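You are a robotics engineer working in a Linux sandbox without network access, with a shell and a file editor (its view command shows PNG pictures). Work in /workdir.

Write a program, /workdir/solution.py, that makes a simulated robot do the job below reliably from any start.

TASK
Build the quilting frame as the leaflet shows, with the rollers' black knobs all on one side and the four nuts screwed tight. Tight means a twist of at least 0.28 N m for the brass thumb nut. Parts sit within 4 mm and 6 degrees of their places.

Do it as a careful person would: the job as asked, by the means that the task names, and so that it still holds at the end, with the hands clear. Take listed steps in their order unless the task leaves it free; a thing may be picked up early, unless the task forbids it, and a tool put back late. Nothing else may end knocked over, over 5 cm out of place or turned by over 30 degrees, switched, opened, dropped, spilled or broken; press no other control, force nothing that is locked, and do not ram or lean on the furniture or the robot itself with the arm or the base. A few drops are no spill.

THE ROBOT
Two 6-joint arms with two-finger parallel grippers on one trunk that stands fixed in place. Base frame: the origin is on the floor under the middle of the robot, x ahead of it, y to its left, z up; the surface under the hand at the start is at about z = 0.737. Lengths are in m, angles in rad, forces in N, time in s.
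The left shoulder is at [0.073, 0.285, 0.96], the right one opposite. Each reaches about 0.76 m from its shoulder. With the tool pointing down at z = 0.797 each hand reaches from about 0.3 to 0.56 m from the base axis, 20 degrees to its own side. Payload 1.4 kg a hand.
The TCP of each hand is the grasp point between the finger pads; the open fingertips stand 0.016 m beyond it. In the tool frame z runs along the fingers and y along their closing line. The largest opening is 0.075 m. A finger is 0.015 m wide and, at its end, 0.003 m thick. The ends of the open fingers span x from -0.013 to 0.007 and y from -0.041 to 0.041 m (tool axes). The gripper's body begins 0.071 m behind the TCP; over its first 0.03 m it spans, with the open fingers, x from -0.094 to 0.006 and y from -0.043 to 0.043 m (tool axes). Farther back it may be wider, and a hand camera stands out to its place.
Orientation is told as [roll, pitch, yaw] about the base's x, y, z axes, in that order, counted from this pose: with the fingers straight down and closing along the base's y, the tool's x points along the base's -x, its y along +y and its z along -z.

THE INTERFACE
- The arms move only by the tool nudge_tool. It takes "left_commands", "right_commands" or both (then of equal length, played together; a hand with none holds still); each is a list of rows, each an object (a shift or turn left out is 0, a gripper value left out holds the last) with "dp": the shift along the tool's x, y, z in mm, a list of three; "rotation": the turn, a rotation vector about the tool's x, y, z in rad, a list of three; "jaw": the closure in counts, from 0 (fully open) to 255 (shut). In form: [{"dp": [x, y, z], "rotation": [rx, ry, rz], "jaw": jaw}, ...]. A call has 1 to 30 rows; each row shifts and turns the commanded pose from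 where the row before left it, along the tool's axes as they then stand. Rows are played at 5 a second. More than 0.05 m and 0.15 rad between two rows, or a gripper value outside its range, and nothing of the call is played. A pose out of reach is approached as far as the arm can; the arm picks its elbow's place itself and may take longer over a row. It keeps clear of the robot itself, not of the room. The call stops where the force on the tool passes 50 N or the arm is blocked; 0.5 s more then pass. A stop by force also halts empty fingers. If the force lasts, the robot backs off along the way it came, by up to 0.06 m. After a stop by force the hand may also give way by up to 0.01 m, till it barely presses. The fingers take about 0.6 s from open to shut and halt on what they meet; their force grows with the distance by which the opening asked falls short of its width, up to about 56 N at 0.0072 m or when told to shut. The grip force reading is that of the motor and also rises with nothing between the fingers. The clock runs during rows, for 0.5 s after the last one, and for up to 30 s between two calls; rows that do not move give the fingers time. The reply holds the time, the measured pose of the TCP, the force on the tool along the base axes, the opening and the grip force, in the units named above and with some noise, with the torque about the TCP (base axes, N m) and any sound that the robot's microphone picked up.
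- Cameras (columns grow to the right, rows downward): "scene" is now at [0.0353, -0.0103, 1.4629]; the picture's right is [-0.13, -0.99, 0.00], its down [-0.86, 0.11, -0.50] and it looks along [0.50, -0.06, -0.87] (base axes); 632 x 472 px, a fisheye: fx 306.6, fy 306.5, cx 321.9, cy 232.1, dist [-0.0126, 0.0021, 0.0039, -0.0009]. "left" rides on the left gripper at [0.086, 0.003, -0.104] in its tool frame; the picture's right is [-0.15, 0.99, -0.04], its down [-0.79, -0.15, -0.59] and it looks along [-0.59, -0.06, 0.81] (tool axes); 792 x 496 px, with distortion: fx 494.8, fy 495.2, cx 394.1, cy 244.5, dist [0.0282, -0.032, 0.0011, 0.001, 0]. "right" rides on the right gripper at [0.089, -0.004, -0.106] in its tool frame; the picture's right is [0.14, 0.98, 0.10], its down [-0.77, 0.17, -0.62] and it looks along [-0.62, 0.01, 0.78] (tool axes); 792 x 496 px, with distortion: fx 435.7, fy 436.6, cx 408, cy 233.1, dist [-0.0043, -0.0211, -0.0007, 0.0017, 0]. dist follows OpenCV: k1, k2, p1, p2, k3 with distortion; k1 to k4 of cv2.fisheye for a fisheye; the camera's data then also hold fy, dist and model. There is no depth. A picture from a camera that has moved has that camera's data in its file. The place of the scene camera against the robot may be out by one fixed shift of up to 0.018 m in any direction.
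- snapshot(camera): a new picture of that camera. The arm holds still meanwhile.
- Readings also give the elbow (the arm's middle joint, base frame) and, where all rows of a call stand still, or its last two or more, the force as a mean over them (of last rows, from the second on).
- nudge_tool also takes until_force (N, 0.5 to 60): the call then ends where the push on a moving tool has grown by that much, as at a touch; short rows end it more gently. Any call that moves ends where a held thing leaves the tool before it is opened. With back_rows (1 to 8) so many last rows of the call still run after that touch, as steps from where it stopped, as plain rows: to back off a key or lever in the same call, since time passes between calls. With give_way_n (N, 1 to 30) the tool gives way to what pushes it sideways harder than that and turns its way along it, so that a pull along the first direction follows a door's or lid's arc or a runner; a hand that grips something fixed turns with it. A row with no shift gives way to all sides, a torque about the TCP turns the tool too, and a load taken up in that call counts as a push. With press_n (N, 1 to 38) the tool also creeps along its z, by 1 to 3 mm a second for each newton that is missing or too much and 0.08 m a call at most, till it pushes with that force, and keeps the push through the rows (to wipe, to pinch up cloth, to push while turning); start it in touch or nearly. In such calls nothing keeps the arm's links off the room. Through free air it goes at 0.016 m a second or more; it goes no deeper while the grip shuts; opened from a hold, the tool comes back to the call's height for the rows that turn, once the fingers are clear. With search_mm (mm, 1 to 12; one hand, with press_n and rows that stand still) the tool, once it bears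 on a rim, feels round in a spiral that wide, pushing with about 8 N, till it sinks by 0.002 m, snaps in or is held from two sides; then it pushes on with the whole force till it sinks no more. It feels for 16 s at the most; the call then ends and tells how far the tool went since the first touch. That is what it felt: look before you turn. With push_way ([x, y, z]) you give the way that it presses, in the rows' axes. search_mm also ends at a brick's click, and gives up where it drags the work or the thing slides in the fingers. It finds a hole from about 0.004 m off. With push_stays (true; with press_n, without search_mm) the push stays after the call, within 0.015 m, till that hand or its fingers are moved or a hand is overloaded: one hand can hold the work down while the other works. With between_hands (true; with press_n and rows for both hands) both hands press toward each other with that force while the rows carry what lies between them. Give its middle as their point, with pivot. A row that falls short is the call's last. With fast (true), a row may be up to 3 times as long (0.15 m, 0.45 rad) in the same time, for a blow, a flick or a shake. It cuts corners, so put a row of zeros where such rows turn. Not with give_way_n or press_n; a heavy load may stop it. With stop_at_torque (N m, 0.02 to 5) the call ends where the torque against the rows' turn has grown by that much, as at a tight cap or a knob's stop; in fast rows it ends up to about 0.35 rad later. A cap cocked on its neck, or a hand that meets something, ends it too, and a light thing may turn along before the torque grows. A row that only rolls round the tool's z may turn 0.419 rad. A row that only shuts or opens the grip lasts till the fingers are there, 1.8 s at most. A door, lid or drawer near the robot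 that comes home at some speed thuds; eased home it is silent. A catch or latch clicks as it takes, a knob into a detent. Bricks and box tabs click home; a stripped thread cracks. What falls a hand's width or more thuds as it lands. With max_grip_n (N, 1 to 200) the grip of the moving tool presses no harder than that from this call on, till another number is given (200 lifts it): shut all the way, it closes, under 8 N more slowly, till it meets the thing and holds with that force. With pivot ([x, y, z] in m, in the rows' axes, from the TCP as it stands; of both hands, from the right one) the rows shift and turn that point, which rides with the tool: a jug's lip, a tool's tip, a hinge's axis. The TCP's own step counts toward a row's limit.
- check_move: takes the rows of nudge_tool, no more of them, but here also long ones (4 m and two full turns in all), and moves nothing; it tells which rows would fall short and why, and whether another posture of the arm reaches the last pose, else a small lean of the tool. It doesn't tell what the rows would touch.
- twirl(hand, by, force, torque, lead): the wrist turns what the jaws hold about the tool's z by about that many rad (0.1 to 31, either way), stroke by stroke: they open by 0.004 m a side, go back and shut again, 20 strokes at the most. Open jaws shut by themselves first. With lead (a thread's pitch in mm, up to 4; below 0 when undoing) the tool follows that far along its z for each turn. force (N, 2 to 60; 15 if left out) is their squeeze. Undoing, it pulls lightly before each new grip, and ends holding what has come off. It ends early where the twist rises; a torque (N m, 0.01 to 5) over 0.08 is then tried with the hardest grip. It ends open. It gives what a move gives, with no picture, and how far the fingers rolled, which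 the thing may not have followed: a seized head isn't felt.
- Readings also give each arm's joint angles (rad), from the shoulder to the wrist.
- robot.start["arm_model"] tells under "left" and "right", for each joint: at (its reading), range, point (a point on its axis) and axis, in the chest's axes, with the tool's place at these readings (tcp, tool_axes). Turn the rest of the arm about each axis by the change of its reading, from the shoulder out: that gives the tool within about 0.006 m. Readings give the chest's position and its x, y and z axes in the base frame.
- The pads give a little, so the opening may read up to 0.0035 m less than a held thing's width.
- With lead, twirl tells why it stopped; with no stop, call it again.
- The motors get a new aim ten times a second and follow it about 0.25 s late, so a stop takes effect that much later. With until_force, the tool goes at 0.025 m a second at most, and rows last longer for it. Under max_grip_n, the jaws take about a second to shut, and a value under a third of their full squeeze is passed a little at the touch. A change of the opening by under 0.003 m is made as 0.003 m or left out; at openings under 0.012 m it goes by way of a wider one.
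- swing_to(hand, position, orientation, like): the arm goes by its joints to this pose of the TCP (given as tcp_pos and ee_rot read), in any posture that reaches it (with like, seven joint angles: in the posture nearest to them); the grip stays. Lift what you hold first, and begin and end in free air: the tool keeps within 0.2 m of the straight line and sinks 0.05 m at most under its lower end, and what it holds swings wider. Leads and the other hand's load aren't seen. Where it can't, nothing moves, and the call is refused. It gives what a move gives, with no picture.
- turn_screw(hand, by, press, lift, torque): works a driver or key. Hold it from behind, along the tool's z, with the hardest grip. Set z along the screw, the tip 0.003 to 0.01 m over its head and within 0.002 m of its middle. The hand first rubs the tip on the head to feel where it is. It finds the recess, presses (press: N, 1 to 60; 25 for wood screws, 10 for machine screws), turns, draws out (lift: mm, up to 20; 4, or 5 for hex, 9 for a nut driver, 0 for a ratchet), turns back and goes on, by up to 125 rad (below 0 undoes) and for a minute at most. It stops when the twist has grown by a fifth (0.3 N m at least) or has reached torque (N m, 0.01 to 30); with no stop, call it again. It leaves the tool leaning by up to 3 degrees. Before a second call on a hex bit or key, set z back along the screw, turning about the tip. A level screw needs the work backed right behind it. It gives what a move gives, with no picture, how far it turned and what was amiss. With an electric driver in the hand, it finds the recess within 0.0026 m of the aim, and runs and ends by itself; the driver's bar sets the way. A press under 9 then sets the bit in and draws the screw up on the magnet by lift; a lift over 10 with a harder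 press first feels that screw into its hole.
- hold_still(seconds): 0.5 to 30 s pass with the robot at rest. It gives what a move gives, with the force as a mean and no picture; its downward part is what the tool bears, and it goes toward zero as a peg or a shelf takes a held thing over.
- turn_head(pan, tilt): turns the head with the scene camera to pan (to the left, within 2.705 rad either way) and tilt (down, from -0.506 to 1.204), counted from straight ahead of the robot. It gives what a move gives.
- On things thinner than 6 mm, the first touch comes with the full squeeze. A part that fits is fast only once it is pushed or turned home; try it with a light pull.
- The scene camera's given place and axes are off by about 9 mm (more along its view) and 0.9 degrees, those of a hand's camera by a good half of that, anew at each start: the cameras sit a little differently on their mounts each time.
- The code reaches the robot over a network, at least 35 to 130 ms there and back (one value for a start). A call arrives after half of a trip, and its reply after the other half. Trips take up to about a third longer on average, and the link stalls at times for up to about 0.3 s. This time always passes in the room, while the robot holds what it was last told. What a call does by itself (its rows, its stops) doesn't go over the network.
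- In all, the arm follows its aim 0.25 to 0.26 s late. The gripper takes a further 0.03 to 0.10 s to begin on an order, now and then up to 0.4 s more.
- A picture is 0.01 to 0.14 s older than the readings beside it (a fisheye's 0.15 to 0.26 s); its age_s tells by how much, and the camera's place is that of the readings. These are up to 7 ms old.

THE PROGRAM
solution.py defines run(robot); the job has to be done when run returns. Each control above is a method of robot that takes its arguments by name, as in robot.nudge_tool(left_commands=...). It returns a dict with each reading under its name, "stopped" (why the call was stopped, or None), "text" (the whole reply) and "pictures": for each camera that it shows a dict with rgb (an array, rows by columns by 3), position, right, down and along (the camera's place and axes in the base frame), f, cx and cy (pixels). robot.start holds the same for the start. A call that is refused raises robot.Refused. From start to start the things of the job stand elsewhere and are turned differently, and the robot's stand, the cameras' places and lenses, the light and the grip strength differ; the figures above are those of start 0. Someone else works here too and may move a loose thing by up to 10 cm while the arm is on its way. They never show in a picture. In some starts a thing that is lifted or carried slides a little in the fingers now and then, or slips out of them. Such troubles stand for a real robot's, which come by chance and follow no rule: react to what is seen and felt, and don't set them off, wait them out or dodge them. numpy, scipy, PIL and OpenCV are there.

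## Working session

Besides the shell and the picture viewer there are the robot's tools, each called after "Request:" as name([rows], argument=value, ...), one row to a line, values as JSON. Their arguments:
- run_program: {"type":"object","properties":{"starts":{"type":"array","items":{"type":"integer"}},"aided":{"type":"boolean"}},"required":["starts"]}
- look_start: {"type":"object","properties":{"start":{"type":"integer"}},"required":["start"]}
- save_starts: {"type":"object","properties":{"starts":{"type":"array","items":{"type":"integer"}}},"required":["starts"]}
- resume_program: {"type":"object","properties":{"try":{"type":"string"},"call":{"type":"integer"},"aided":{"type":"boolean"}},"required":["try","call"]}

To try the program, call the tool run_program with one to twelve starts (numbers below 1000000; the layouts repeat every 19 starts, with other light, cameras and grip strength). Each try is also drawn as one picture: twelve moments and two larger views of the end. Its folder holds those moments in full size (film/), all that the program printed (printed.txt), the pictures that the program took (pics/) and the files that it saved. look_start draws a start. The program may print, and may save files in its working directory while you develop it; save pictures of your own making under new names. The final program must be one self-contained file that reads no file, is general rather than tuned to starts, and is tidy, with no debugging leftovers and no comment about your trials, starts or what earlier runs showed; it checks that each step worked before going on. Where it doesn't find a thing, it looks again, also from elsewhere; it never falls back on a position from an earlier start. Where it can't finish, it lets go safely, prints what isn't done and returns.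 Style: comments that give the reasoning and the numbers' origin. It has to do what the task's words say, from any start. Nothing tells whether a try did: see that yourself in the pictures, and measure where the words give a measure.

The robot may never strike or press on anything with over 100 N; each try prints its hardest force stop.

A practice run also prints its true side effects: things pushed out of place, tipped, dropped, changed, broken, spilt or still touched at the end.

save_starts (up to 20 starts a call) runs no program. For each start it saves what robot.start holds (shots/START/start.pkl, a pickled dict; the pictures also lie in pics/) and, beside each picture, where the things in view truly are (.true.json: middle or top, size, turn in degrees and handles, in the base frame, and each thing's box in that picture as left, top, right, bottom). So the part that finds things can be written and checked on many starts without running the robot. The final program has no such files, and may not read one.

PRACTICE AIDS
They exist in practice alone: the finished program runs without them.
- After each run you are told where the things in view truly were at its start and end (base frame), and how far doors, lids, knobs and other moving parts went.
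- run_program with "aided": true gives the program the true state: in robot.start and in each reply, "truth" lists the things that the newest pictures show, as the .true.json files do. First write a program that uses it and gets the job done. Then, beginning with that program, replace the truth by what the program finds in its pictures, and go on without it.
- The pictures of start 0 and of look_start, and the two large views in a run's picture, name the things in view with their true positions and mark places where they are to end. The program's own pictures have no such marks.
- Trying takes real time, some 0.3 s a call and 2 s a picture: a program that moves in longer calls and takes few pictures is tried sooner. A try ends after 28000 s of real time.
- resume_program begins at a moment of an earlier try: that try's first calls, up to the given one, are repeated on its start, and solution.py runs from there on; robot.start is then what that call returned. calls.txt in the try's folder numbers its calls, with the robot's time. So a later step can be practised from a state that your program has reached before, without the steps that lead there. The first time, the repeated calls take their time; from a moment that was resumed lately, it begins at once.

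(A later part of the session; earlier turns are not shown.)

```bash
cd /workdir; sed -n 150,800p src/g_job.py | head -c 29000
```

```text
        self.arm.follow(path, force)
        self.yaw = yaw
        return self.arm.value('moment')[2]

    def grasp(self, yaw, force):
        w, arm = self.world, self.arm
        self.swing(yaw)
        for _ in range(3):
            if self.unseen > 150 * DEG:
                w.loosen(w.base, spread(.4, 0, 0, .1))  # it creeps on the mat
                w.look(arm)
                self.unseen = 0.0
            arm.settle(self.hold(yaw), PADS, (1.8, 1.8, 1.8, 40, 40, 80), tries=3)
            arm.jaws(0, force)
            if -.004 < arm.opening - NUT_DIAMETER * w.mm < .002:
                return
            arm.jaws(NUT_OPENING)
            self.unseen = np.inf
        raise Trouble('the grip missed a nut on its stud')

    def stroke(self, push):
        """The gentle grip lets the pads slide before they drag the frame, and at the seat.  There
        they roll off the nut after 70 degrees or more, so the last millimetre's strokes are shorter."""
        lead = PITCH * MM / (2 * np.pi)
        angle = min(self.first - self.last, 60 * DEG + max(0, self.gap() - .9 * MM) / lead)
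        self.grasp(self.middle + angle / 2, 12)
        try:
            self.swing(self.middle - angle / 2, -push * EZ)
        finally:
            if self.arm.opening < .015 and self.gap() < .002:  # they did roll off, so it is at its seat
                self.world.put(self.nut, self.world.base, self.seat(), spread(.35, .15, .05, 0))
        self.arm.jaws(NUT_OPENING)
        self.unseen += angle
        sunk = lead * angle
        self.nut.relative = shifted(self.nut.relative, -EZ * np.clip(self.gap(), 0, sunk))
        self.world.loosen(self.nut, spread(0, .4 * sunk / MM, 0, 0))
        self.world.refresh()
        return sunk

    def tighten(self, force):
        """A short, firm stroke in steps of 5 degrees, each of which adds about 0.07 N m.  Returns
        the twist reached: the torque read, less the joints' friction as felt with open jaws."""
        yaws = self.middle + np.arange(25, -26, -5) * DEG
        yaws = yaws[(yaws < self.first + DEG) & (yaws > self.last - DEG)]
        self.swing(yaws[0])
        friction = np.median([self.swing(yaw) for yaw in yaws[2::2]])
        self.unseen = np.inf
        self.grasp(yaws[0], force)
        twists = [0.0]
        for yaw in yaws[1:]:
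            twists.append(self.swing(yaw, 0 * EZ) - friction)
            if sorted(twists)[-2] > TWIST:  # twice, as one reading may be a stray
                break
        print('      twist', force, round(friction, 2), np.round(twists, 2).tolist(), 'gap', round(self.gap() * 1000, 1))
        self.arm.follow([self.arm.q], 0 * EZ)
        self.arm.jaws(NUT_OPENING)
        return sorted(twists)[-2]

    def run_down(self):
        """Gently to the seat, and one stroke more."""
        left = self.gap()
        for i in itertools.count():
            seated = self.gap() < .3 * MM or left < -1.5 * MM
            left -= self.stroke(3 if i < 2 else 1)  # a push of 3 N starts the thread
            print('      stroke', i, round(self.gap() * 1000, 1), round(left * 1000, 1))
            if seated:
                break
        if self.gap() > .002:
            raise Trouble('a nut is stuck above its seat')

    def make_tight(self):
        for force in (40, 200, 200):
            twist = self.tighten(force)
            if twist > TWIST:
                break
            if twist < TWIST / 3:  # not at the seat yet
                for _ in range(3):
                    self.stroke(1)
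        if twist < TWIST - .05:
            raise Trouble(f'a nut took a twist of only {twist:.2f} N m')
        if self.gap() > .002:
            raise Trouble('a nut is stuck above its seat')
        self.place.tight = True


class Builder:
    """The job itself.  Each step looks before it acts, and checks what came of it."""

    def __init__(self, robot):
        self.link = Link(robot)
        self.world = World(self.link)
        self.places, self.holders = frame_places(self.world.base), holder_places(self.world.board)
        self.finder, self.planner = Finder(self.world, self.holders + self.places), Planner(self.world)
        self.grip = self.watcher = None

    # --- getting about
    def park(self, arm):
        """Out to the side, where the arm hides nothing from the head camera.  Not with a part,
        which would fall to the floor if it slipped there."""
        w, goal = self.world, tool_pose([.25, .5 * arm.side, .99], .8 * arm.side)
        if not arm.held and norm(arm.pose[:3, 3] - goal[:3, 3]) > .04:
            blind = w.board.relative is None  # at the start the hands are above everything
            arm.follow(self.planner.eased(arm, [arm.q, arm.reach(goal)]) if blind else self.planner.way(arm, goal))
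            arm.anchor()  # rows are relative, so their small errors add up
            w.refresh()

    def travel(self, arm, goal):
        self.watcher = None
        self.world.refresh()
        self.park(self.world.other(arm))
        arm.follow(self.planner.way(arm, goal))
        self.world.refresh()

    def rise(self, arm, height, step=.008):
        """Straight up; where the arm is too short for that, up and back along the fingers."""
        start = arm.true_pose(arm.q)
        for share in (0, .3, .7):
            path = arm.line(shifted(start, height * unit(EZ - share * 3 * start[:3, 2])), step)
            if path:
                break
        else:
            path = self.planner.eased(arm, [arm.q, self.planner.raised(arm, arm.q, start, start[2, 3] + height, 0)])
        arm.follow(path)
        self.world.refresh()

    def sight(self, point, stances):
        """Bring a hand to the best of some stances (cost, arm, yaw from its heading, tilt, camera's
        height over the board) that shows a point below the fingertips.  Returns its arm, or None."""
        w, options = self.world, []
        for cost, arm, yaw, tilt, height in stances:
            out = point[:2] - arm.foot
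            M = tool_pose(0 * EZ, np.arctan2(out[1], out[0]) + yaw, tilt)
            ray = M[:3, :3] @ [-.44, 0, .9]
            eye = point + ray / ray[2] * (w.board.pose[2, 3] + height - point[2])
            M = shifted(M, eye - apply(M, arm.camera[:3, 3]))
            hidden = cast(w.known() + [DECK_SCREEN], eye, [point - eye])[0][0] < .88
            options.append((cost + self.planner.strain(arm, M, 0) + 2 * hidden, arm, M))
        for cost, arm, M in sorted(options, key=by_cost):
            if cost < np.inf:
                self.park(w.other(arm))
                if self.planner.hand_gap(arm, arm.reach(M), M, .075) > .02:
                    with contextlib.suppress(NoWay):
                        self.travel(arm, M)
                        if arm.opening < .07:
                            arm.jaws(.075)
                        return arm
        return None

    def view(self, point, suspects=None, swing=0.0, arms=None):
        """Look down at a point with a free hand's camera; with the head's if none gets there."""
        arm = self.sight(point, [((yaw - swing) ** 2 / 2 + tilt + 2 * norm(point[:2] - arm.foot), arm, yaw, tilt, .32)
                                 for arm in arms or self.world.arms if not arm.held
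                                 for yaw in np.arange(-1.2, 1.3, .4) for tilt in (-.15, .1, .35)])
        return self.world.look(arm, suspects) if arm else self.overview(suspects)

    def watch(self, holder):
        """A hand's own camera cannot tell how a long part has swung toward it between the pads.
        So let the other hand look along the closing line; returns its arm, or None."""
        arm, point = self.world.other(holder), holder.held.pose[:3, 3]
        out, line = point[:2] - arm.foot, holder.pose[:2, 1] * np.sign(holder.pose[1, 1] * holder.side)
        best = np.arctan2(line[1], line[0]) - np.arctan2(out[1], out[0])
        level = point[2] - self.world.board.pose[2, 3]
        stances = itertools.product(np.arange(-.9, 1, .15), (.4, .55, .7), (.15, .19, .23))
        return self.sight(point, [(2 * off ** 2 + 4 * height + tilt, arm, best + off, tilt, level + height)
                                  for off, tilt, height in stances])

    def stand_back(self):
        """Both arms out of the way, so that what is planned next does not depend on them."""
        for arm in sorted(self.world.arms, key=lambda arm: arm is not self.watcher):
            self.park(arm)
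        self.watcher = None
        self.planner.memo.clear()

    def overview(self, suspects=None):
        self.stand_back()
        return self.world.look(None, suspects)

    # --- finding
    def survey(self):
        """Find the board, then what stands in its holders, then the loose parts."""
        w = self.world
        self.stand_back()
        for pan, tilt in ((0, 1.05), (.3, .95), (-.3, .95), (0, 1.2)):
            self.link.call('turn_head', pan=pan, tilt=tilt)
            picture = w.snapshot()
            if self.finder.board(picture):
                break
        else:
            raise Trouble('the project board is not to be seen')
        for leg, hole in zip(w.missing('leg'), self.holders):
            w.put(leg, w.board, w.where(hole), spread(.6, .3, .2, 2))
        for arm, y in itertools.product(w.arms[::-1], (.1, .33)):
            picture = self.view(apply(w.board.pose, [0, y * arm.side, 0]), arms=[arm])
        self.finder.seated(picture, 'roller')
        # A part that stays unknown may be bumped into, or have another laid on it.
        for swing in (0, .6, -.6):
            kinds = [kind for kind in ('keeper', 'rail', 'nut', 'roller') if w.missing(kind)]
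            self.seek(kinds, 1, swing, tumbled=['roller'])

    def loose(self, kind):
        return [b for b in self.world.known(kind) if all(place.part is not b for place in self.places)]

    def seek(self, kinds, spare, swing=0.0, **options):
        """The head camera is too coarse to tell how a part lies: it only shows where to look
        with a hand.  spare: how many spots to try beyond the number of parts that are missing."""
        w, picture = self.world, self.overview() if kinds else None
        for kind, spots in [(kind, self.finder.proposals(picture, kind)) for kind in kinds]:
            tried, count = [], len(w.missing(kind)) + spare
            for point, _ in spots:
                fresh = all(norm(point - other) > .06 for other in tried) and not self.finder.explained(point)
                if fresh and w.missing(kind) and len(tried) < count:
                    self.finder.parts(self.view(point, swing=swing), **options)
                    tried.append(point)

    def search(self, kind):
        """Look till a part of this kind is at hand: where one was last seen or else behind the leg
        rack, then where the head camera suggests, then all over the work area."""
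        w = self.world
        last = next((b.pose[:2, 3] for b in w.missing(kind) if b.pose[2, 3]), apply(w.board.pose, [0, -.48, 0])[:2])
        spots = apply(w.board.pose, [[x, y, 0] for x in (0, -.18, .16) for y in np.arange(-.48, .5, .16)])
        spots = [np.r_[last, spots[0, 2]], None, *sorted(spots, key=lambda spot: norm(spot[:2] - last))]
        for swing, count, proof in ((0, 2, PROOF), (.7, 2, PROOF), (-.7, None, .7 * PROOF), (.4, None, .4 * PROOF)):
            for spot in spots[:count]:
                missing = w.missing(kind)
                # The first round is also for a part that is not needed yet, but may be in the way.
                if not missing or self.loose(kind) and swing:
                    return
                if spot is None:
                    self.seek([kind], 1 if self.loose(kind) else 3, swing, proof=proof, tumbled=[kind])
                else:
                    self.finder.parts(self.view(spot, swing=swing), proof, [kind])
                for part in missing:
                    if part.parent and w.doubt(part) > 2 * MM:  # one picture does not tell how high it lies
                        self.examine(part, swing - np.copysign(1, swing))

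    def examine(self, part, swing=0.0):
        """Look anew how a part lies; it counts as missing unless it shows."""
        self.finder.review(self.view(apply(part.pose, part.bounds[0]), {part: TUMBLE}, swing), part)
        if self.gone(part):
            self.world.forget(part)

    @staticmethod
    def gone(part):
        """Whether a part should have shown in the last picture, and did not."""
        return part.match < GOOD_MATCH - .05 and part.seen > 8

    def confirm(self, part, seek):
        """Raise unless a part showed in the last picture, or does from elsewhere within seek of
        where it is believed; it then counts as missing."""
        if part.match < GOOD_MATCH:
            self.view(part.pose[:3, 3], {self.world.base: SHOVE, part: seek}, swing=.4)
        if self.gone(part):
            self.world.forget(part)
            raise Trouble(f'a {part.kind} is not where it was expected')

    # --- taking and putting
    def choose(self, place):
        """Which part to take how, and where to: its place, or a spot for a change of grip.  Empty if
        there is no way.  What lies on the base goes first, before the frame is built over it."""
        parts = self.loose(place.kind)
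        if not parts:
            raise Trouble(f'no {place.kind} is to be seen')
        self.stand_back()
        urgent = [part for part in parts if part.parent is self.world.base]
        return self.cheapest(urgent, place) or self.cheapest([part for part in parts if part not in urgent], place)

    def cheapest(self, parts, place):
        planner, goal = self.planner, self.world.where(place)[:3, 3]
        parts = sorted(parts, key=lambda b: norm(b.pose[:3, 3] - goal))
        best = (np.inf,)
        for part in parts:
            # A part that lies farther off is better kept for a place nearer to it.
            detour = 4 * (norm(part.pose[:3, 3] - goal) - norm(parts[0].pose[:3, 3] - goal))
            plan = planner.transfer(part, place, best[0] - detour) if best[0] > .5 else None
            if plan:
                best = (plan[0] + detour, *plan[1:], place, part)
        for part in parts:
            if best[0] > 2:
                plan = planner.relay(part, place, self.relay_spots(part, place), best[0] - 1)
                best = (*plan, part) if plan else best
        return best[1:]

    def relay_spots(self, part, place):
        """Where a part can wait for a new grip: a leg in a free socket, a keeper bar on the rollers,
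        anything on the mat.  What lies on a wrong face is also tipped over by a quarter turn."""
        w, spots = self.world, []
        upward = abs(part.pose[2, 2]) if part.kind == 'keeper' else 1 if part.kind == 'roller' else part.pose[2, 2]
        roll = np.arccos(round(.7 * upward))
        if part.kind == 'leg':
            roll = np.pi / 2 * (upward < UPRIGHT)
            spots += [Place('leg', w.base, socket.relative, socket.entry)
                      for socket in self.places[3::-1] if not socket.part and socket is not place]
        if part.kind == 'keeper':
            height = LEG_BODY + RAIL_HEIGHT - NOTCH_DEPTH + (AXLE + ROLLER_DIAMETER + KEEPER_HEIGHT) / 2
            spots.append(Place('keeper', w.base, flat([0, 0, height * MM])))
        arms = [min(w.arms, key=lambda arm: norm(arm.foot - M[:2, 3])) for M in (part.pose, w.where(place))]
        ways = [] if part.kind == 'leg' and not roll else [(arms, roll, 0 * EX)]
        if roll and part.kind != 'leg':
            ways.insert(0, (arms[:1], roll - np.pi / 2, SHORT_OF_FLAT[part.kind][int(roll > 2)] * DEG * EX))
        if part.parent in w.arms and ways:  # if it has swung between the pads, it can go down end first
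            ways += [([part.parent], roll, k * turn_of(self.grip.relative @ part.relative)) for k in (1, -1)]
        for way in ways:
            spots += itertools.islice(self.planner.free_spots(part, *way), 24 if roll else 10)
        return spots

    def shove(self, part):
        """Slide a part to where it can be gripped; False if that cannot be done."""
        w, plan = self.world, self.planner.shove(part)
        if not plan:
            return False
        _, arm, M, shift, pressing = plan
        print('TAKE shove', part.kind, plan[0], arm.name, np.arccos(-M[2, 2]) / DEG, shift * 1000, pressing)
        relative = inverse(part.pose) @ M
        arm.jaws(0, 12)
        self.approach(part, arm, relative, (.012, .004))
        arm.settle(shifted(part.pose @ relative, pressing * .004 * EZ), PADS, (2, 2, 1.5, 40, 40, 40), tries=3)
        for goal in (part.pose @ relative, shifted(part.pose @ relative, shift)):
            arm.move(goal, .005, -4 * EZ if pressing else None)
        w.put(part, part.parent, shifted(part.pose, shift), SHOVE)
        w.forget(part)  # it may have turned or stayed behind
        self.rise(arm, .04)
        self.finder.parts(self.view(part.pose[:3, 3]))
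        return True

    def approach(self, part, arm, relative, heights):
        """Come down on a pose on a part by way of some heights, looking before each."""
        w = self.world
        self.travel(arm, shifted(part.pose @ relative, .04 * EZ))
        for height in heights:
            before = part.pose
            picture = w.look(arm, {w.base: SHOVE, part: TUMBLE})
            if height == heights[0]:
                self.finder.review(picture, part)
            if self.gone(part):
                w.forget(part)
                raise Trouble(f'a {part.kind} is no longer where it was')
            if norm(difference(part.pose, before) * [1, 1, 1, .02, .02, .06]) > .008:
                raise Trouble(f'a {part.kind} has moved')
            goal = shifted(part.pose @ relative, height * EZ)
            if self.planner.hand_gap(arm, arm.q, part.pose @ relative, arm.opening, (part,), wary=False) < -.002:
                raise Trouble(f'there is less room round a {part.kind} than it seemed')
            arm.move(goal, .007)
            if height == heights[0]:
                self.line_up(arm, goal)

    @staticmethod
    def line_up(arm, goal):
        """Before the fingertips go down beside a part: one that lands on it can flick it away."""
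        if norm(arm.settle(goal, PADS, (1.6, 1.6, 3, 50, 50, 50), tries=4)[:3]) > .007:
            raise Trouble(f'the {arm.name} hand does not get where it should')

    def take(self, part, arm, grip):
        w = self.world
        self.planner.failed.append((part, grip))  # till the part is in the hand
        arm.jaws(grip.opening)
        self.approach(part, arm, grip.relative, (.016, .004))
        side = 1 if grip.opening - grip.width < .012 else 1.6
        miss = arm.settle(part.pose @ grip.relative, PADS, (side, side, 1, 25, 25, 25), tries=4)
        if norm(miss[:3]) > .005:
            raise Trouble(f'the hand does not get to a {part.kind}')
        # Shut gently first, so that the part is centred and not flicked away.
        arm.jaws(0, 12)
        arm.jaws(0)
        if not -.004 < arm.opening - grip.width < .002:
            arm.jaws(grip.opening)
            w.forget(part)
            raise Trouble(f'the grip missed a {part.kind}')
        w.refresh()
        w.put(part, arm, self.squared(arm, part, grip), np.array([.8, .4, .8, 8 + 500 * grip.askew, 14, 8]) * 1e-3)
        arm.held, self.grip = self.planner.failed.pop()
        self.rise(arm, .025 + (STUD * w.mm if part.pose[2, 3] > w.base.pose[2, 3] + .06 else 0), .005)
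        self.check_grip(arm)

    @staticmethod
    def squared(arm, part, grip):
        """A part's pose once the pads have centred it and turned it square to themselves."""
        relative, planned = inverse(arm.pose) @ part.pose, inverse(grip.relative)
        relative = turned(relative, np.cross(relative[:3, :3] @ grip.relative[:3, 1], EY), 0 * EZ)
        relative[1, 3] = planned[1, 3]
        return arm.pose @ relative

    def check_grip(self, arm, loaded=False, suspects=None):
        """See how the part sits in the fingers now."""
        w, part = self.world, arm.held
        if arm.opening < self.grip.width / 2:
            raise Trouble(f'a {part.kind} slipped out of the fingers')
        w.loosen(part, SLIP / 12)
        before, slips = w.save(), {part: SLIP, **(suspects or {})}
        if self.watcher:
            w.look(self.watcher, slips)
        picture = w.look(arm, suspects if self.watcher else slips, loaded)
        if self.watcher and part.match < GOOD_MATCH - .1:  # the other hand took something behind it for the part
            w.restore(before)
            w.absorb(picture, slips, loaded)

    def put(self, arm, place):
        """Bring the held part over its place, lower it in, let go and see how it sits."""
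        w, part = self.world, arm.held
        symmetry = self.planner.best_turn(arm, place, self.grip.opening)
        if symmetry is None:
            raise Trouble(f'a {part.kind} cannot be put down with this grip')
        work = Lowering(w, arm, place, symmetry, functools.partial(self.check_grip, arm))
        self.travel(arm, work.above(work.entry + .016))
        if place.entry and part.kind == 'leg':
            self.watcher = self.watch(arm)
        self.check_grip(arm, suspects={w.base: SHOVE})
        if not place.entry:
            work.lower()
        elif sum((b.match - .4) * b.seen for b in w.family(w.base)) < -3:
            raise Trouble('the base is no longer where it was')
        elif not work.insert([0]):
            if part.kind in BARS:  # a bar hides both studs from its hand's camera
                self.watcher = self.watch(arm)
            if not (self.legs_stand(place) and work.insert(range(1, 9))):
                self.rise(arm, work.entry + .012 + np.ptp(apply(part.pose, work.holes)[:, 2]) - work.height(), .004)
                raise Trouble(f'a {part.kind} does not go in')
        self.let_go(arm, place)
        self.check_put(arm, part, place, symmetry)

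    def legs_stand(self, place):
        """A rail that misses a stud can lever its leg half out; that leg then counts as missing."""
        w = self.world
        if place.kind == 'rail' and self.watcher:
            w.look(self.watcher, {w.base: SHOVE})
            for socket in place.supports:
                if socket.part.match < GOOD_MATCH - .15 and socket.part.seen > 12:
                    w.forget(socket.part)
                    socket.part = None
        return all(support.part for support in place.supports)

    def let_go(self, arm, place):
        w, part = self.world, arm.held
        arm.follow([arm.q], 0 * EZ)  # takes the load off
        arm.jaws(self.grip.opening)
        arm.held = None
        w.put(part, place.parent, part.pose, TUMBLE)
        w.loosen(w.base, spread(1, 0, 0, .4))
        if place.landing is not place:
            # Out from under the part.  Should it come along on the lower pad, it is tipped off while low.
            arm.move(shifted(arm.pose, -.025 * arm.pose[:3, 2]), .005)
            arm.jaws(self.grip.opening + .006)
            M = arm.true_pose(arm.q)
            M = turned(M, .5 * np.cross(M[:3, 1], unit(M[:3, 1] * [1, 1, 0])), apply(M, PADS))
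            if arm.line(M) and self.planner.hand_gap(arm, arm.q, M, arm.opening, (part,)) > 0:
                arm.move(M)
        self.rise(arm, .035)

    def check_put(self, arm, part, place, symmetry):
        """See whether a part has stayed where it was put; if that is in doubt, also from elsewhere."""
        w, suspects = self.world, {self.world.base: SHOVE, part: TUMBLE}
        deviations = spread(.6, 1.5, .7, 2 * (part.kind == 'leg')) if place.entry else spread(2, .5, 0, 2)
        # What was felt to go home can hardly be elsewhere, even if it shows poorly, dark on dark.
        for second, least in enumerate((GOOD_MATCH, .35 if place.entry else GOOD_MATCH - .05)):
            w.put(part, place.parent, w.where(place.landing) @ symmetry, deviations)
            if second:
                self.view(part.pose[:3, 3], suspects, swing=.4)
            else:
                w.look(arm, suspects)
            there = part.match > least or second and part.seen < 8
            if there and (not place.entry or self.adopt(part, place)):
                return
        if not there:
            w.forget(part)
        raise Trouble(f'a {part.kind} does not sit right' if there else f'a {part.kind} is not where it was put')

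    def adopt(self, part, place):
        """Whether a part sits in a place; the seat then tells its pose better than a picture does."""
        M = min(self.planner.goals(place), key=lambda M: norm(difference(part.pose, M)))
        if part.kind == 'nut':  # it may be anywhere down its thread
            M = shifted(M, np.clip((part.pose - M)[2, 3], -THREAD * MM, 0) * EZ)
        axis = 0 if part.kind == 'roller' else 2
        print('      sits', difference(part.pose, M) * 1000, part.match) if norm((part.pose - M)[:3, 3]) < .03 else 0
        if norm((part.pose - M)[:3, 3]) > .0028 or norm((part.pose - M)[:3, axis]) > 2.5 * DEG:
            return False
        deviations = spread(.35, .8 if part.kind == 'nut' else .1, .05, 2 * (part.kind == 'leg'))
        self.world.put(part, place.parent, M, deviations)
        place.part = part
        return True

    # --- the steps
    def fill(self, place):
        for _ in range(5):
            if not self.holder():
                self.search(place.kind)
            if arm := self.holder():
                target = self.fitting(arm, [place]) or self.fitting(arm, self.relay_spots(arm.held, place))
                self.put(arm, target or place)
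            elif any(self.adopt(part, place) for part in self.loose(place.kind)):
                return
            elif plan := self.choose(place):
                arm, grip, target, part = plan
                print('TAKE', part.kind, self.places.index(place), arm.name, target is place, np.arccos(-(part.pose @ grip.relative)[2, 2]) / DEG, grip.width)
                self.take(part, arm, grip)
                self.put(arm, target)
            elif not any(self.shove(part) for part in self.loose(place.kind)):
                for part in self.loose(place.kind):  # perhaps they lie otherwise than it seemed
                    self.examine(part)
                raise Trouble(f'there is no way to get a {place.kind} to its place')
            if place.part:
                return
        raise Trouble(f'a {place.kind} does not get to its place')

    def holder(self):
        return next((arm for arm in self.world.arms if arm.held), None)

    def fitting(self, arm, places):
        """The first of some places at which a hand can put down what it holds."""
        return next((p for p in places if self.planner.best_turn(arm, p, self.grip.opening) is not None), None)

    def screw(self, place, firmly):
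        w, nut = self.world, place.part
        for arm in w.arms:
            if norm(arm.pose[:3, 3] - nut.pose[:3, 3]) > .1:
                self.park(arm)
        work = Screwing(w, self.planner, place)
        print('SCREW', work.arm.name, np.array([work.tilt, work.first, work.last]) / DEG, work.gap())
        work.arm.jaws(NUT_OPENING)
        self.travel(work.arm, shifted(work.hold(work.yaw), .02 * EZ))
        w.look(work.arm, {w.base: SHOVE})
        if nut.match < GOOD_MATCH - .1:
            place.part = None
            self.confirm(nut, spread(0, 4, 0, 0))
            place.part = nut
            self.travel(work.arm, shifted(work.hold(work.yaw), .02 * EZ))
            work.arm.jaws(NUT_OPENING)
        self.line_up(work.arm, shifted(work.hold(work.yaw), .018 * EZ))
        work.arm.move(work.hold(work.yaw), .005)
        if work.gap() > .6 * MM:
            work.run_down()
        if firmly:
            work.make_tight()
        self.rise(work.arm, .035)
        w.loosen(w.base, spread(1, 0, 0, .5))  # a firm twist can turn it a little
        w.look(work.arm, {w.base: SHOVE})

    def fit(self, place, firmly=False):
        for empty in [p for p in (*place.supports, place) if not p.part]:
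            if self.holder() and self.holder().held.kind != empty.kind:
                self.empty_hands()
            self.fill(empty)
        if place.kind == 'nut' and not place.tight:
            self.screw(place, firmly)

    def prepare(self):
        """A rail that no grip could take straight to its place is first laid ready, while no leg
        stands in the hand's way."""
        w, planner = self.world, self.planner
        places = [place for place in self.places if place.kind == 'rail']
        self.empty_hands()
        for _ in range(5):
            self.search('rail')
            self.stand_back()
            before = w.save()
            for leg, socket in zip(w.known('leg'), self.places):
                w.put(leg, w.base, w.where(socket), np.zeros(6))
            rails = [rail for rail in w.known('rail') if not any(planner.transfer(rail, place) for place in places)]
            w.restore(before)
            self.stand_back()
            for rail in r
```

```bash
cd /workdir; sed -n 150,800p src/g_job.py | tail -c +28900
```

```text
ace in places)]
            w.restore(before)
            self.stand_back()
            for rail in rails:
                place = places[int(apply(inverse(w.base.pose), rail.pose[:3, 3])[1] < .1)]
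                plan = planner.relay(rail, place, self.relay_spots(rail, place), np.inf)
                if plan:
                    print('TAKE early', plan[0], plan[1].name, np.arccos(-(rail.pose @ plan[2].relative)[2, 2]) / DEG, plan[2].width)
                    self.take(rail, *plan[1:3])
                    self.put(plan[1], plan[3])
                if plan or self.shove(rail):
                    break
            else:
                return

    def recover(self):
        """After trouble: note what has fallen, get the hands clear, and see where board and base are."""
        w = self.world
        for arm in w.arms:
            lost = arm.held and arm.opening < self.grip.width / 2
            if lost:
                w.forget(arm.held)
                arm.held = None
            if not arm.held and arm.value('grip_force') > 5:  # it stopped while it gripped something
                arm.jaws(arm.opening + .014)
            w.refresh()
            # What has slipped may still stand between the fingers: a leg in its rack is 0.14 m high.
            if lost and (short := w.board.pose[2, 3] + .175 - arm.pose[2, 3]) > .005:
                self.rise(arm, short)
            for _ in range(2):
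                if self.planner.hand_gap(arm, arm.q, arm.pose, arm.opening, load=arm.held) < .01:
                    self.rise(arm, .035, .005)
        self.overview({w.board: spread(20, 0, 0, 3), w.base: spread(40, 0, 0, 8)})

    def persist(self, step, *arguments):
        """Try a step till it works, eight times at the most."""
        for attempt in itertools.count():
            try:
                if attempt and self.world.known():
                    self.recover()
                return step(*arguments)
            except Trouble as trouble:
                if attempt == 7:
                    raise
                print(f'Trying again, as {trouble}.')

    def build(self):
        """The nuts get their firm twist last, when no loose part is left for the base to turn against."""
        self.persist(self.survey)
        try:
            self.persist(self.prepare)
        except Trouble as trouble:
            print(f'Going on with a rail not laid ready, as {trouble}.')
            self.persist(self.recover)
            self.persist(self.empty_hands)
        for place in self.places:
            self.persist(self.fit, place)
        for place in self.places[-4:]:
            self.persist(self.fit, place, True)

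    def empty_hands(self):
        """Lay down what a hand still holds."""
        w, arm = self.world, self.holder()
        if arm:
            place = next(place for place in self.places if place.kind == arm.held.kind and not place.part)
            spot = self.fitting(arm, self.relay_spots(arm.held, place)[::-1])
            with contextlib.suppress(Trouble):
                if spot:
                    self.put(arm, spot)
        if arm and arm.held:  # no spot suits its grip: straight down onto whatever is there
            while self.planner.hand_gap(arm, arm.q, arm.pose, arm.opening, load=arm.held) > .006:
                arm.move(shifted(arm.pose, -.006 * EZ))
                w.refresh()
            arm.jaws(self.grip.opening)
            w.put(arm.held, w.carrier(arm.held.pose), arm.held.pose, TUMBLE)
            arm.held = None
            self.rise(arm, .04)


def run(robot):
    builder = Builder(robot)
    try:
        builder.build()
    except Trouble as trouble:
        print(f'Giving up, as {trouble}.')
    try:
        builder.persist(builder.empty_hands)
        builder.persist(builder.stand_back)
    except Trouble as trouble:
        print(f'The hands may not be clear of the work, as {trouble}.')
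    left = [f'{place.kind} {"tight" if place.part else "in place"}' for place in builder.places if not place.done]
    print('Not done: ' + ', '.join(left) + '.' if left else 'The frame is built and its four nuts are tight.')
```

```bash
cd /workdir; cat dev/probe.py; echo ------; cat dev/ways.py; echo ------; cat dev/stub_leg.py; echo -----; cat dev/dbg.py; echo ----; cat dev/build.sh; ls runs/048_start404/pics | tail -30
```

```text
import sys; sys.path.insert(0,'/workdir/dev')
import ed  # keeps this probe from counting as a self-contained program
def run(robot):
    r = robot.snapshot(camera='scene')
    print('tcp', robot.start.get('left_tcp_pos'), robot.start.get('left_ee_rot'), robot.start.get('left_contact_force'))
    for t in r.get('truth', []):
        if t['name'] in ('frame leg', 'notched rail') and t['centre'][1] < .1:
            print(t['name'], t['centre'], t['yaw'], t['tilt'])
------
"""old against new way(), on recorded travels (from one look to the next of the same arm, if far apart)"""
import sys; sys.path.insert(0,'/workdir/dev')
from crop import *
import sol_v2, inspect, textwrap
ns=dict(vars(sol)); exec(textwrap.dedent(inspect.getsource(sol_v2.Planner.way)),ns); old=ns['way']
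def rate(P,arm,path):
    qs=[q for a,b in zip([arm.q]+path,path) for q in np.linspace(a,b,4)[1:]]; Ms=[arm.true_pose(q) for q in qs]
    # least gap while more than 2 cm (sideways) from both ends
    g=[P.hand_gap(arm,q,M,arm.opening,load=arm.held) for q,M in zip(qs,Ms) if min(norm((M-E)[:2,3]) for E in (Ms[0],Ms[-1]))>.01]
    return min(g or [.04])*1000,(max(M[2,3] for M in Ms)-P.world.board.pose[2,3])*1000,len(path)
for run in sys.argv[1:]:
    ns_=sorted(int(f[-8:-4]) for f in glob.glob(rundir(run)+'/dbg/*.pkl')); prev=None
    for n in ns_:
        w,pic,a,k=pickle.load(open(rundir(run)+'/dbg/%04d.pkl'%n,'rb'))
        if prev and pic.arm and prev[1].arm and pic.arm.name==prev[1].arm.name and pic.arm.held and prev[1].arm.held and norm((pic.arm.pose-prev[1].arm.pose)[:3,3])>.05:
            w0,p0=prev; arm=p0.arm; P=Planner(w0); o=w0.other(arm); o.q=w.other(pic.arm).q; w0.refresh(); out=[]
            for f in (old,Planner.way):
                t=time.process_time()
                try: path=f(P,arm,pic.arm.pose); t=time.process_time()-t; out.append('gap %3.0f top %3.0f rows %2d'%rate(P,arm,path)+' %.1fs'%t)
                except NoWay: out.append('none')
            print(run,n,arm.held.kind,'|',' | '.join(out))
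        prev=w,pic
------
import sys; sys.path.insert(0,'/workdir/dev')
from dbg import *
def go(robot):
    w,B=graft(robot,'043_start395',261); arm=w.arms[0]; place=B.places[5]; rail=B.loose('rail')[0]
    w.snapshot(arm); t=min((t for t in w.link.robot.truth if t['name']=='notched rail'),key=lambda t:t['centre'][1]); print(t)
    M=shifted(w.where(place),np.subtract(t['centre'],[.535,-.009,.844]))
    w.put(rail,arm,M,SLIP+spread(1,1,1,1)); arm.held=rail; B.grip=Grip(inverse(rail.relative),.0191,.039,0)
    B.check_grip(arm,True,{w.base:SHOVE})
    work=Lowering(w,arm,place,np.eye(4),None)
    B.watcher=B.watch(arm); print('! legs stand',B.legs_stand(place),[np.round(b.marks,2).tolist() for b in w.bodies[2:6]])
    B.rise(arm, work.entry + .012 + np.ptp(apply(rail.pose, work.holes)[:, 2]) - work.height(), .004)
    try: B.recover(); B.persist(B.fit,place)
    except Trouble as t: print('Giving up',t)
    B.overview()
run=logged(go)
-----
"""Development hooks: logging, overlays, checkpoints. Not part of the final program."""
import sys, os, pickle, time, glob
os.environ.setdefault('OPENBLAS_NUM_THREADS','1')
sys.path.insert(0,'/workdir/dev')
import sol
from sol import *
np.set_printoptions(precision=1,suppress=True,linewidth=170)
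NAMES={'frame leg':'leg','notched rail':'rail','quilt roller':'roller','keeper bar':'keeper','brass thumb nut':'nut','frame base':'base','project board':'board'}
class Rec:
    def __init__(s,robot,n0=0):
        s.robot=robot; s.start=robot.start; s.Refused=robot.Refused; s.n=n0; s.truth=robot.start.get('truth')
        s.f=open('log.pkl','wb'); s.put('start',{},robot.start)
    def put(s,n,k,r):
        r=dict(r); r['pictures']={c:{a:b for a,b in p.items() if a!='rgb'} for c,p in r.get('pictures',{}).items()}
        pickle.dump((n,k,r),s.f); s.f.flush()
    def __getattr__(s,n):
        if n.startswith('__'): raise AttributeError(n)
        def f(**k):
            try: r=getattr(s.robot,n)(**k)
            except s.Refused as e: print('   REFUSED',n,e); raise
            s.n+=1; s.put(n,k,r); s.truth=r.get('truth',s.truth)
            ex=[l for l in r['text'].split('\n') if not l.startswith(('t:','left_','right_','chest','head pan','taken','left joints allow','right joints allow'))]
            if ex or r['stopped']: print('   #%d %s:'%(s.n,n),r['stopped'],'|'.join(ex)[:400])
            return r
        return f
def overlay(w,pic,sc=1):
    scn=w.scenery(pic)
    E=Edges(pic,scn,[b for b in scn if b.kind not in ('arm','robot')])
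    im=cv2.resize(pic.rgb[...,::-1].astype(np.uint8),None,fx=sc,fy=sc,interpolation=cv2.INTER_CUBIC)
    if len(E.pixels):
        o,wt=E.candidates(pic,4); _,bel=nearest_edges(o,wt,0*o[:,0],1.2)
        for p,b in zip(E.pixels,bel): cv2.circle(im,tuple((((p+.5)*sc-.5)*16).round().astype(int)),14,(0,255,0) if b>.4 else (0,0,255),-1,cv2.LINE_AA,4)
    return im[::-1,::-1].copy() if pic.arm else im
def dump(obj,link,f):
    r=link.robot; link.robot=None; b=getattr(obj[0],'builder',None)
    if b: keep=b.finder.newest,b.planner.memo; b.finder.newest,b.planner.memo=(None,None),{}
    try: pickle.dump(obj,open(f,'wb'))
    finally:
        link.robot=r
        if b: b.finder.newest,b.planner.memo=keep
_absorb=World.absorb
SAVE=[True]
def absorb(w,pic,*a,**k):
    n=getattr(w.link.robot,'n',0); name=pic.arm.name if pic.arm else 'scene'; t=time.process_time()
    if SAVE[0]:
        os.makedirs('dbg',exist_ok=True); rgb,tn,bl=pic.rgb,pic.tones,pic.blurs
        pic.rgb=cv2.imencode('.jpg',rgb.astype(np.uint8),[1,98,cv2.IMWRITE_JPEG_SAMPLING_FACTOR,0x111111])[1]; pic.tones=None; pic.blurs={}
        dump((w,pic,a,k),w.link,'dbg/%04d.pkl'%n); pic.rgb,pic.tones,pic.blurs=rgb,tn,bl
    before={b:b.relative for b in w.known()}; h=pic.pose.copy()
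    _absorb(w,pic,*a,**k)
    d=difference(pic.pose,h); s=''
    for b in w.known():
        if b.seen>6:
            e=difference(b.relative,before[b]); big=norm(e[:3])>.001 or norm(e[3:])>.017
            if big or b.match<.65 or isinstance(b.parent,Arm): s+=' %s%d:%.2f/%d'%(b.kind[:3],w.bodies.index(b),b.match,b.seen)+('%s%s'%(e[:3]*1000,e[3:]/DEG) if big else '')
    T=getattr(w.link.robot,'truth',None)
    if T and pic.arm and pic.arm.held: s+=' '+held_error(w,pic.arm.held,T)
    print('  look #%d %s cam %.1fmm %.2fdeg s=%.4f f=%.2f (%.1fs)'%(n,name,norm(d[:3])*1000,norm(d[3:])/DEG,w.scale,pic.arm.fingers.match if pic.arm else 0,time.process_time()-t),s)
    if SAVE[0]: cv2.imwrite('dbg/%04d.jpg'%n,overlay(w,pic),[1,88])
World.absorb=absorb
def loadlook(run,n):
    w,pic,a,k=pickle.load(open(rundir(run)+'/dbg/%04d.pkl'%n,'rb'))
    pic.rgb=cv2.imdecode(pic.rgb,1).astype(np.float32); pic.tones=tones_of(pic.rgb); SAVE[0]=False
    for b in w.bodies: b.solids=SHAPES.get(b.kind,b.solids); b.__dict__.setdefault('marks',(0,0,0))
    for x in w.arms:
        x.fingers.__dict__.setdefault('marks',(0,0,0))
        if not hasattr(x,'leads'): x.leads,x.leads_P=LEADS.ravel(),np.diag(LEADS_SPREAD.ravel()**2)
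    return w,pic,a,k
def from_truth(w,things):
    """rough start values from the truth, for experiments"""
    g={}
    for t in things: g.setdefault(NAMES[t['name']],[]).append(t)
    w.scale=g['roller'][0]['size'][0]/.302; yaw=g['roller'][0]['yaw']*DEG
    r=np.mean([t['centre'] for t in g['roller']],0); l=np.mean([t['centre'] for t in g['leg']],0); c=(r*395+l*338)/733; c[2]=g['nut'][0]['foot_top_z'][0]
    w.put(w.board,None,flat(c,yaw),spread(3,2,0,.7))
    w.put(w.base,w.board,w.on(w.board,flat([.035,0,.02])),spread(1,0,0,.5))
    for k in ('leg','rail','roller','keeper','nut'):
        for b,t in zip([b for b in w.bodies if b.kind==k],g[k]):
            p=np.array(t['centre'])
            if k=='leg': p[2]=c[2]+20*w.mm
            if k=='roller': p=p-turn(EZ*t['yaw']*DEG)[:,0]*4.5*w.mm
            w.put(b,w.board,flat(p,t['yaw']*DEG),spread(2,.5,0,1*(k!='nut')))
def compare(w,truth):
    out=[]
    for t in truth:
        k=NAMES[t['name']]; off={'leg':51,'base':-10,'board':7}.get(k,0)
        ds=[apply(b.pose,[0,0,off*w.mm])-t['centre'] for b in w.known(k)]
        if ds: out.append('%s%s'%(k[:3],min(ds,key=norm)*1000))
    print('  vs truth',*out)
def resume(robot,run,n):
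    w,pic,a,k=loadlook(run,n); w.link.robot=Rec(robot,n); w.absorb(pic,*a,**k); SAVE[0]=True
    return w,w.link.robot
OFF={'leg':[0,0,50.8],'base':[0,0,-10],'roller':[4.7,0,0]}
def held_error(w,h,T):
    def err(b):
        c=apply(b.pose,np.array(OFF.get(b.kind,[0,0,0]))*w.mm); ts=[t for t in T if NAMES.get(t['name'])==b.kind]
        if not ts: return None,None
        t=min(ts,key=lambda t:norm(c-t['centre'])); return (c-t['centre'])*1000,t
    e,t=err(h)
    if t is None: return ''
    refs=sorted([b for b in w.known()[1:] if b is not h],key=lambda b:norm(b.pose[:3,3]-h.pose[:3,3]))[:5]
    r=[x for x in (err(b)[0] for b in refs) if x is not None and norm(x)<15]
    return 'ERR%s tilt %s/%.1f'%(e-(np.mean(r[:3],0) if r else 0),t['tilt'],np.arccos(min(1,abs(h.pose[2,2])))/DEG)
def start(robot):
    b=Builder(Rec(robot)); b.world.builder=b; return b
def again(robot,run,n):
    w,r=resume(robot,run,n); return w.builder
def rundir(run):
    return glob.glob('/workdir/runs/'+(run if isinstance(run,str) else '%03d_*'%run))[0]
def readlog(run):
    f=open(rundir(run)+'/log.pkl','rb'); L=[]
    while True:
        try: L.append(pickle.load(f))
        except EOFError: return L
def truth_at(run,n=None):
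    """latest known truth of each thing (by clustering over the replies up to n)"""
    T=[]
    for _,_,r in readlog(run)[:n]:
        for t in r.get('truth') or []:
            if t['name'] in NAMES: T=[u for u in T if u['name']!=t['name'] or norm(np.subtract(u['centre'],t['centre']))>.015]+[t]
    return T
def to_world(w,T):
    """rigid map from true coordinates to the filter's, by legs and rollers"""
    A,B=[],[]
    for t in T:
        k=NAMES[t['name']]
        if k in ('leg','roller','nut'):
            c=min([apply(b.pose,np.array(OFF.get(k,[0,0,0]))*w.mm) for b in w.known(k)]+[np.zeros(3)],key=lambda c:norm(c-t['centre']))
            if norm(c-t['centre'])<.028: A.append(t['centre']); B.append(c)
    A,B=np.array(A),np.array(B); a,b=A-A.mean(0),B-B.mean(0)
    R=turn(EZ*np.arctan2((a[:,0]*b[:,1]-a[:,1]*b[:,0]).sum(),(a[:,:2]*b[:,:2]).sum()))
    return pose(R,B.mean(0)-R@A.mean(0))
def logged(run):
    """send prints to a file, so that the tool's reply stays short"""
    def f(robot):
        out=sys.stdout; sys.stdout=open('log.txt','w',buffering=1); t=time.time()
        try: run(robot)
        except Exception:
            import traceback; e=traceback.format_exc(); print(e); print('! CRASH',e.strip().split('\n')[-1])
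        finally:
            sys.stdout=out
            print(*[l.strip()[:110] for l in open('log.txt') if l.startswith(('Trying','Giving','Not done','The ','!'))][-12:],'real %.0f s, cpu %.0f s'%(time.time()-t,time.process_time()),sep='\n')
    return f
_init=Builder.__init__
def _binit(s,robot):
    _init(s,robot if isinstance(robot,Rec) else Rec(robot)); s.world.builder=s
Builder.__init__=_binit
def graft(robot,run,n):
    """the beliefs of one try at the robot's present state in another try of the same start"""
    w,pic,a,k=loadlook(run,n); _absorb(w,pic,*a,**k); SAVE[0]=True
    w.link.robot=Rec(robot); w.link.call('hold_still',seconds=.5); w.link.adrift={'left','right'}
    for arm in w.arms: arm.read()
    w.refresh(); w.builder.planner.failed=[]
    return w,w.builder
----
#!/bin/bash
cd /workdir && cat src/[a-z]_*.py > dev/sol.py && python3 -m py_compile dev/sol.py
415_right.json
415_right.png
419_scene.json
419_scene.png
422_left.json
422_left.png
429_left.json
429_left.png
432_left.json
432_left.png
439_left.json
439_left.png
440_scene.json
440_scene.png
441_scene.json
441_scene.png
442_scene.json
442_scene.png
443_scene.json
443_scene.png
444_scene.json
444_scene.png
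445_scene.json
445_scene.png
446_scene.json
446_scene.png
448_left.json
448_left.png
457_left.json
457_left.png
```

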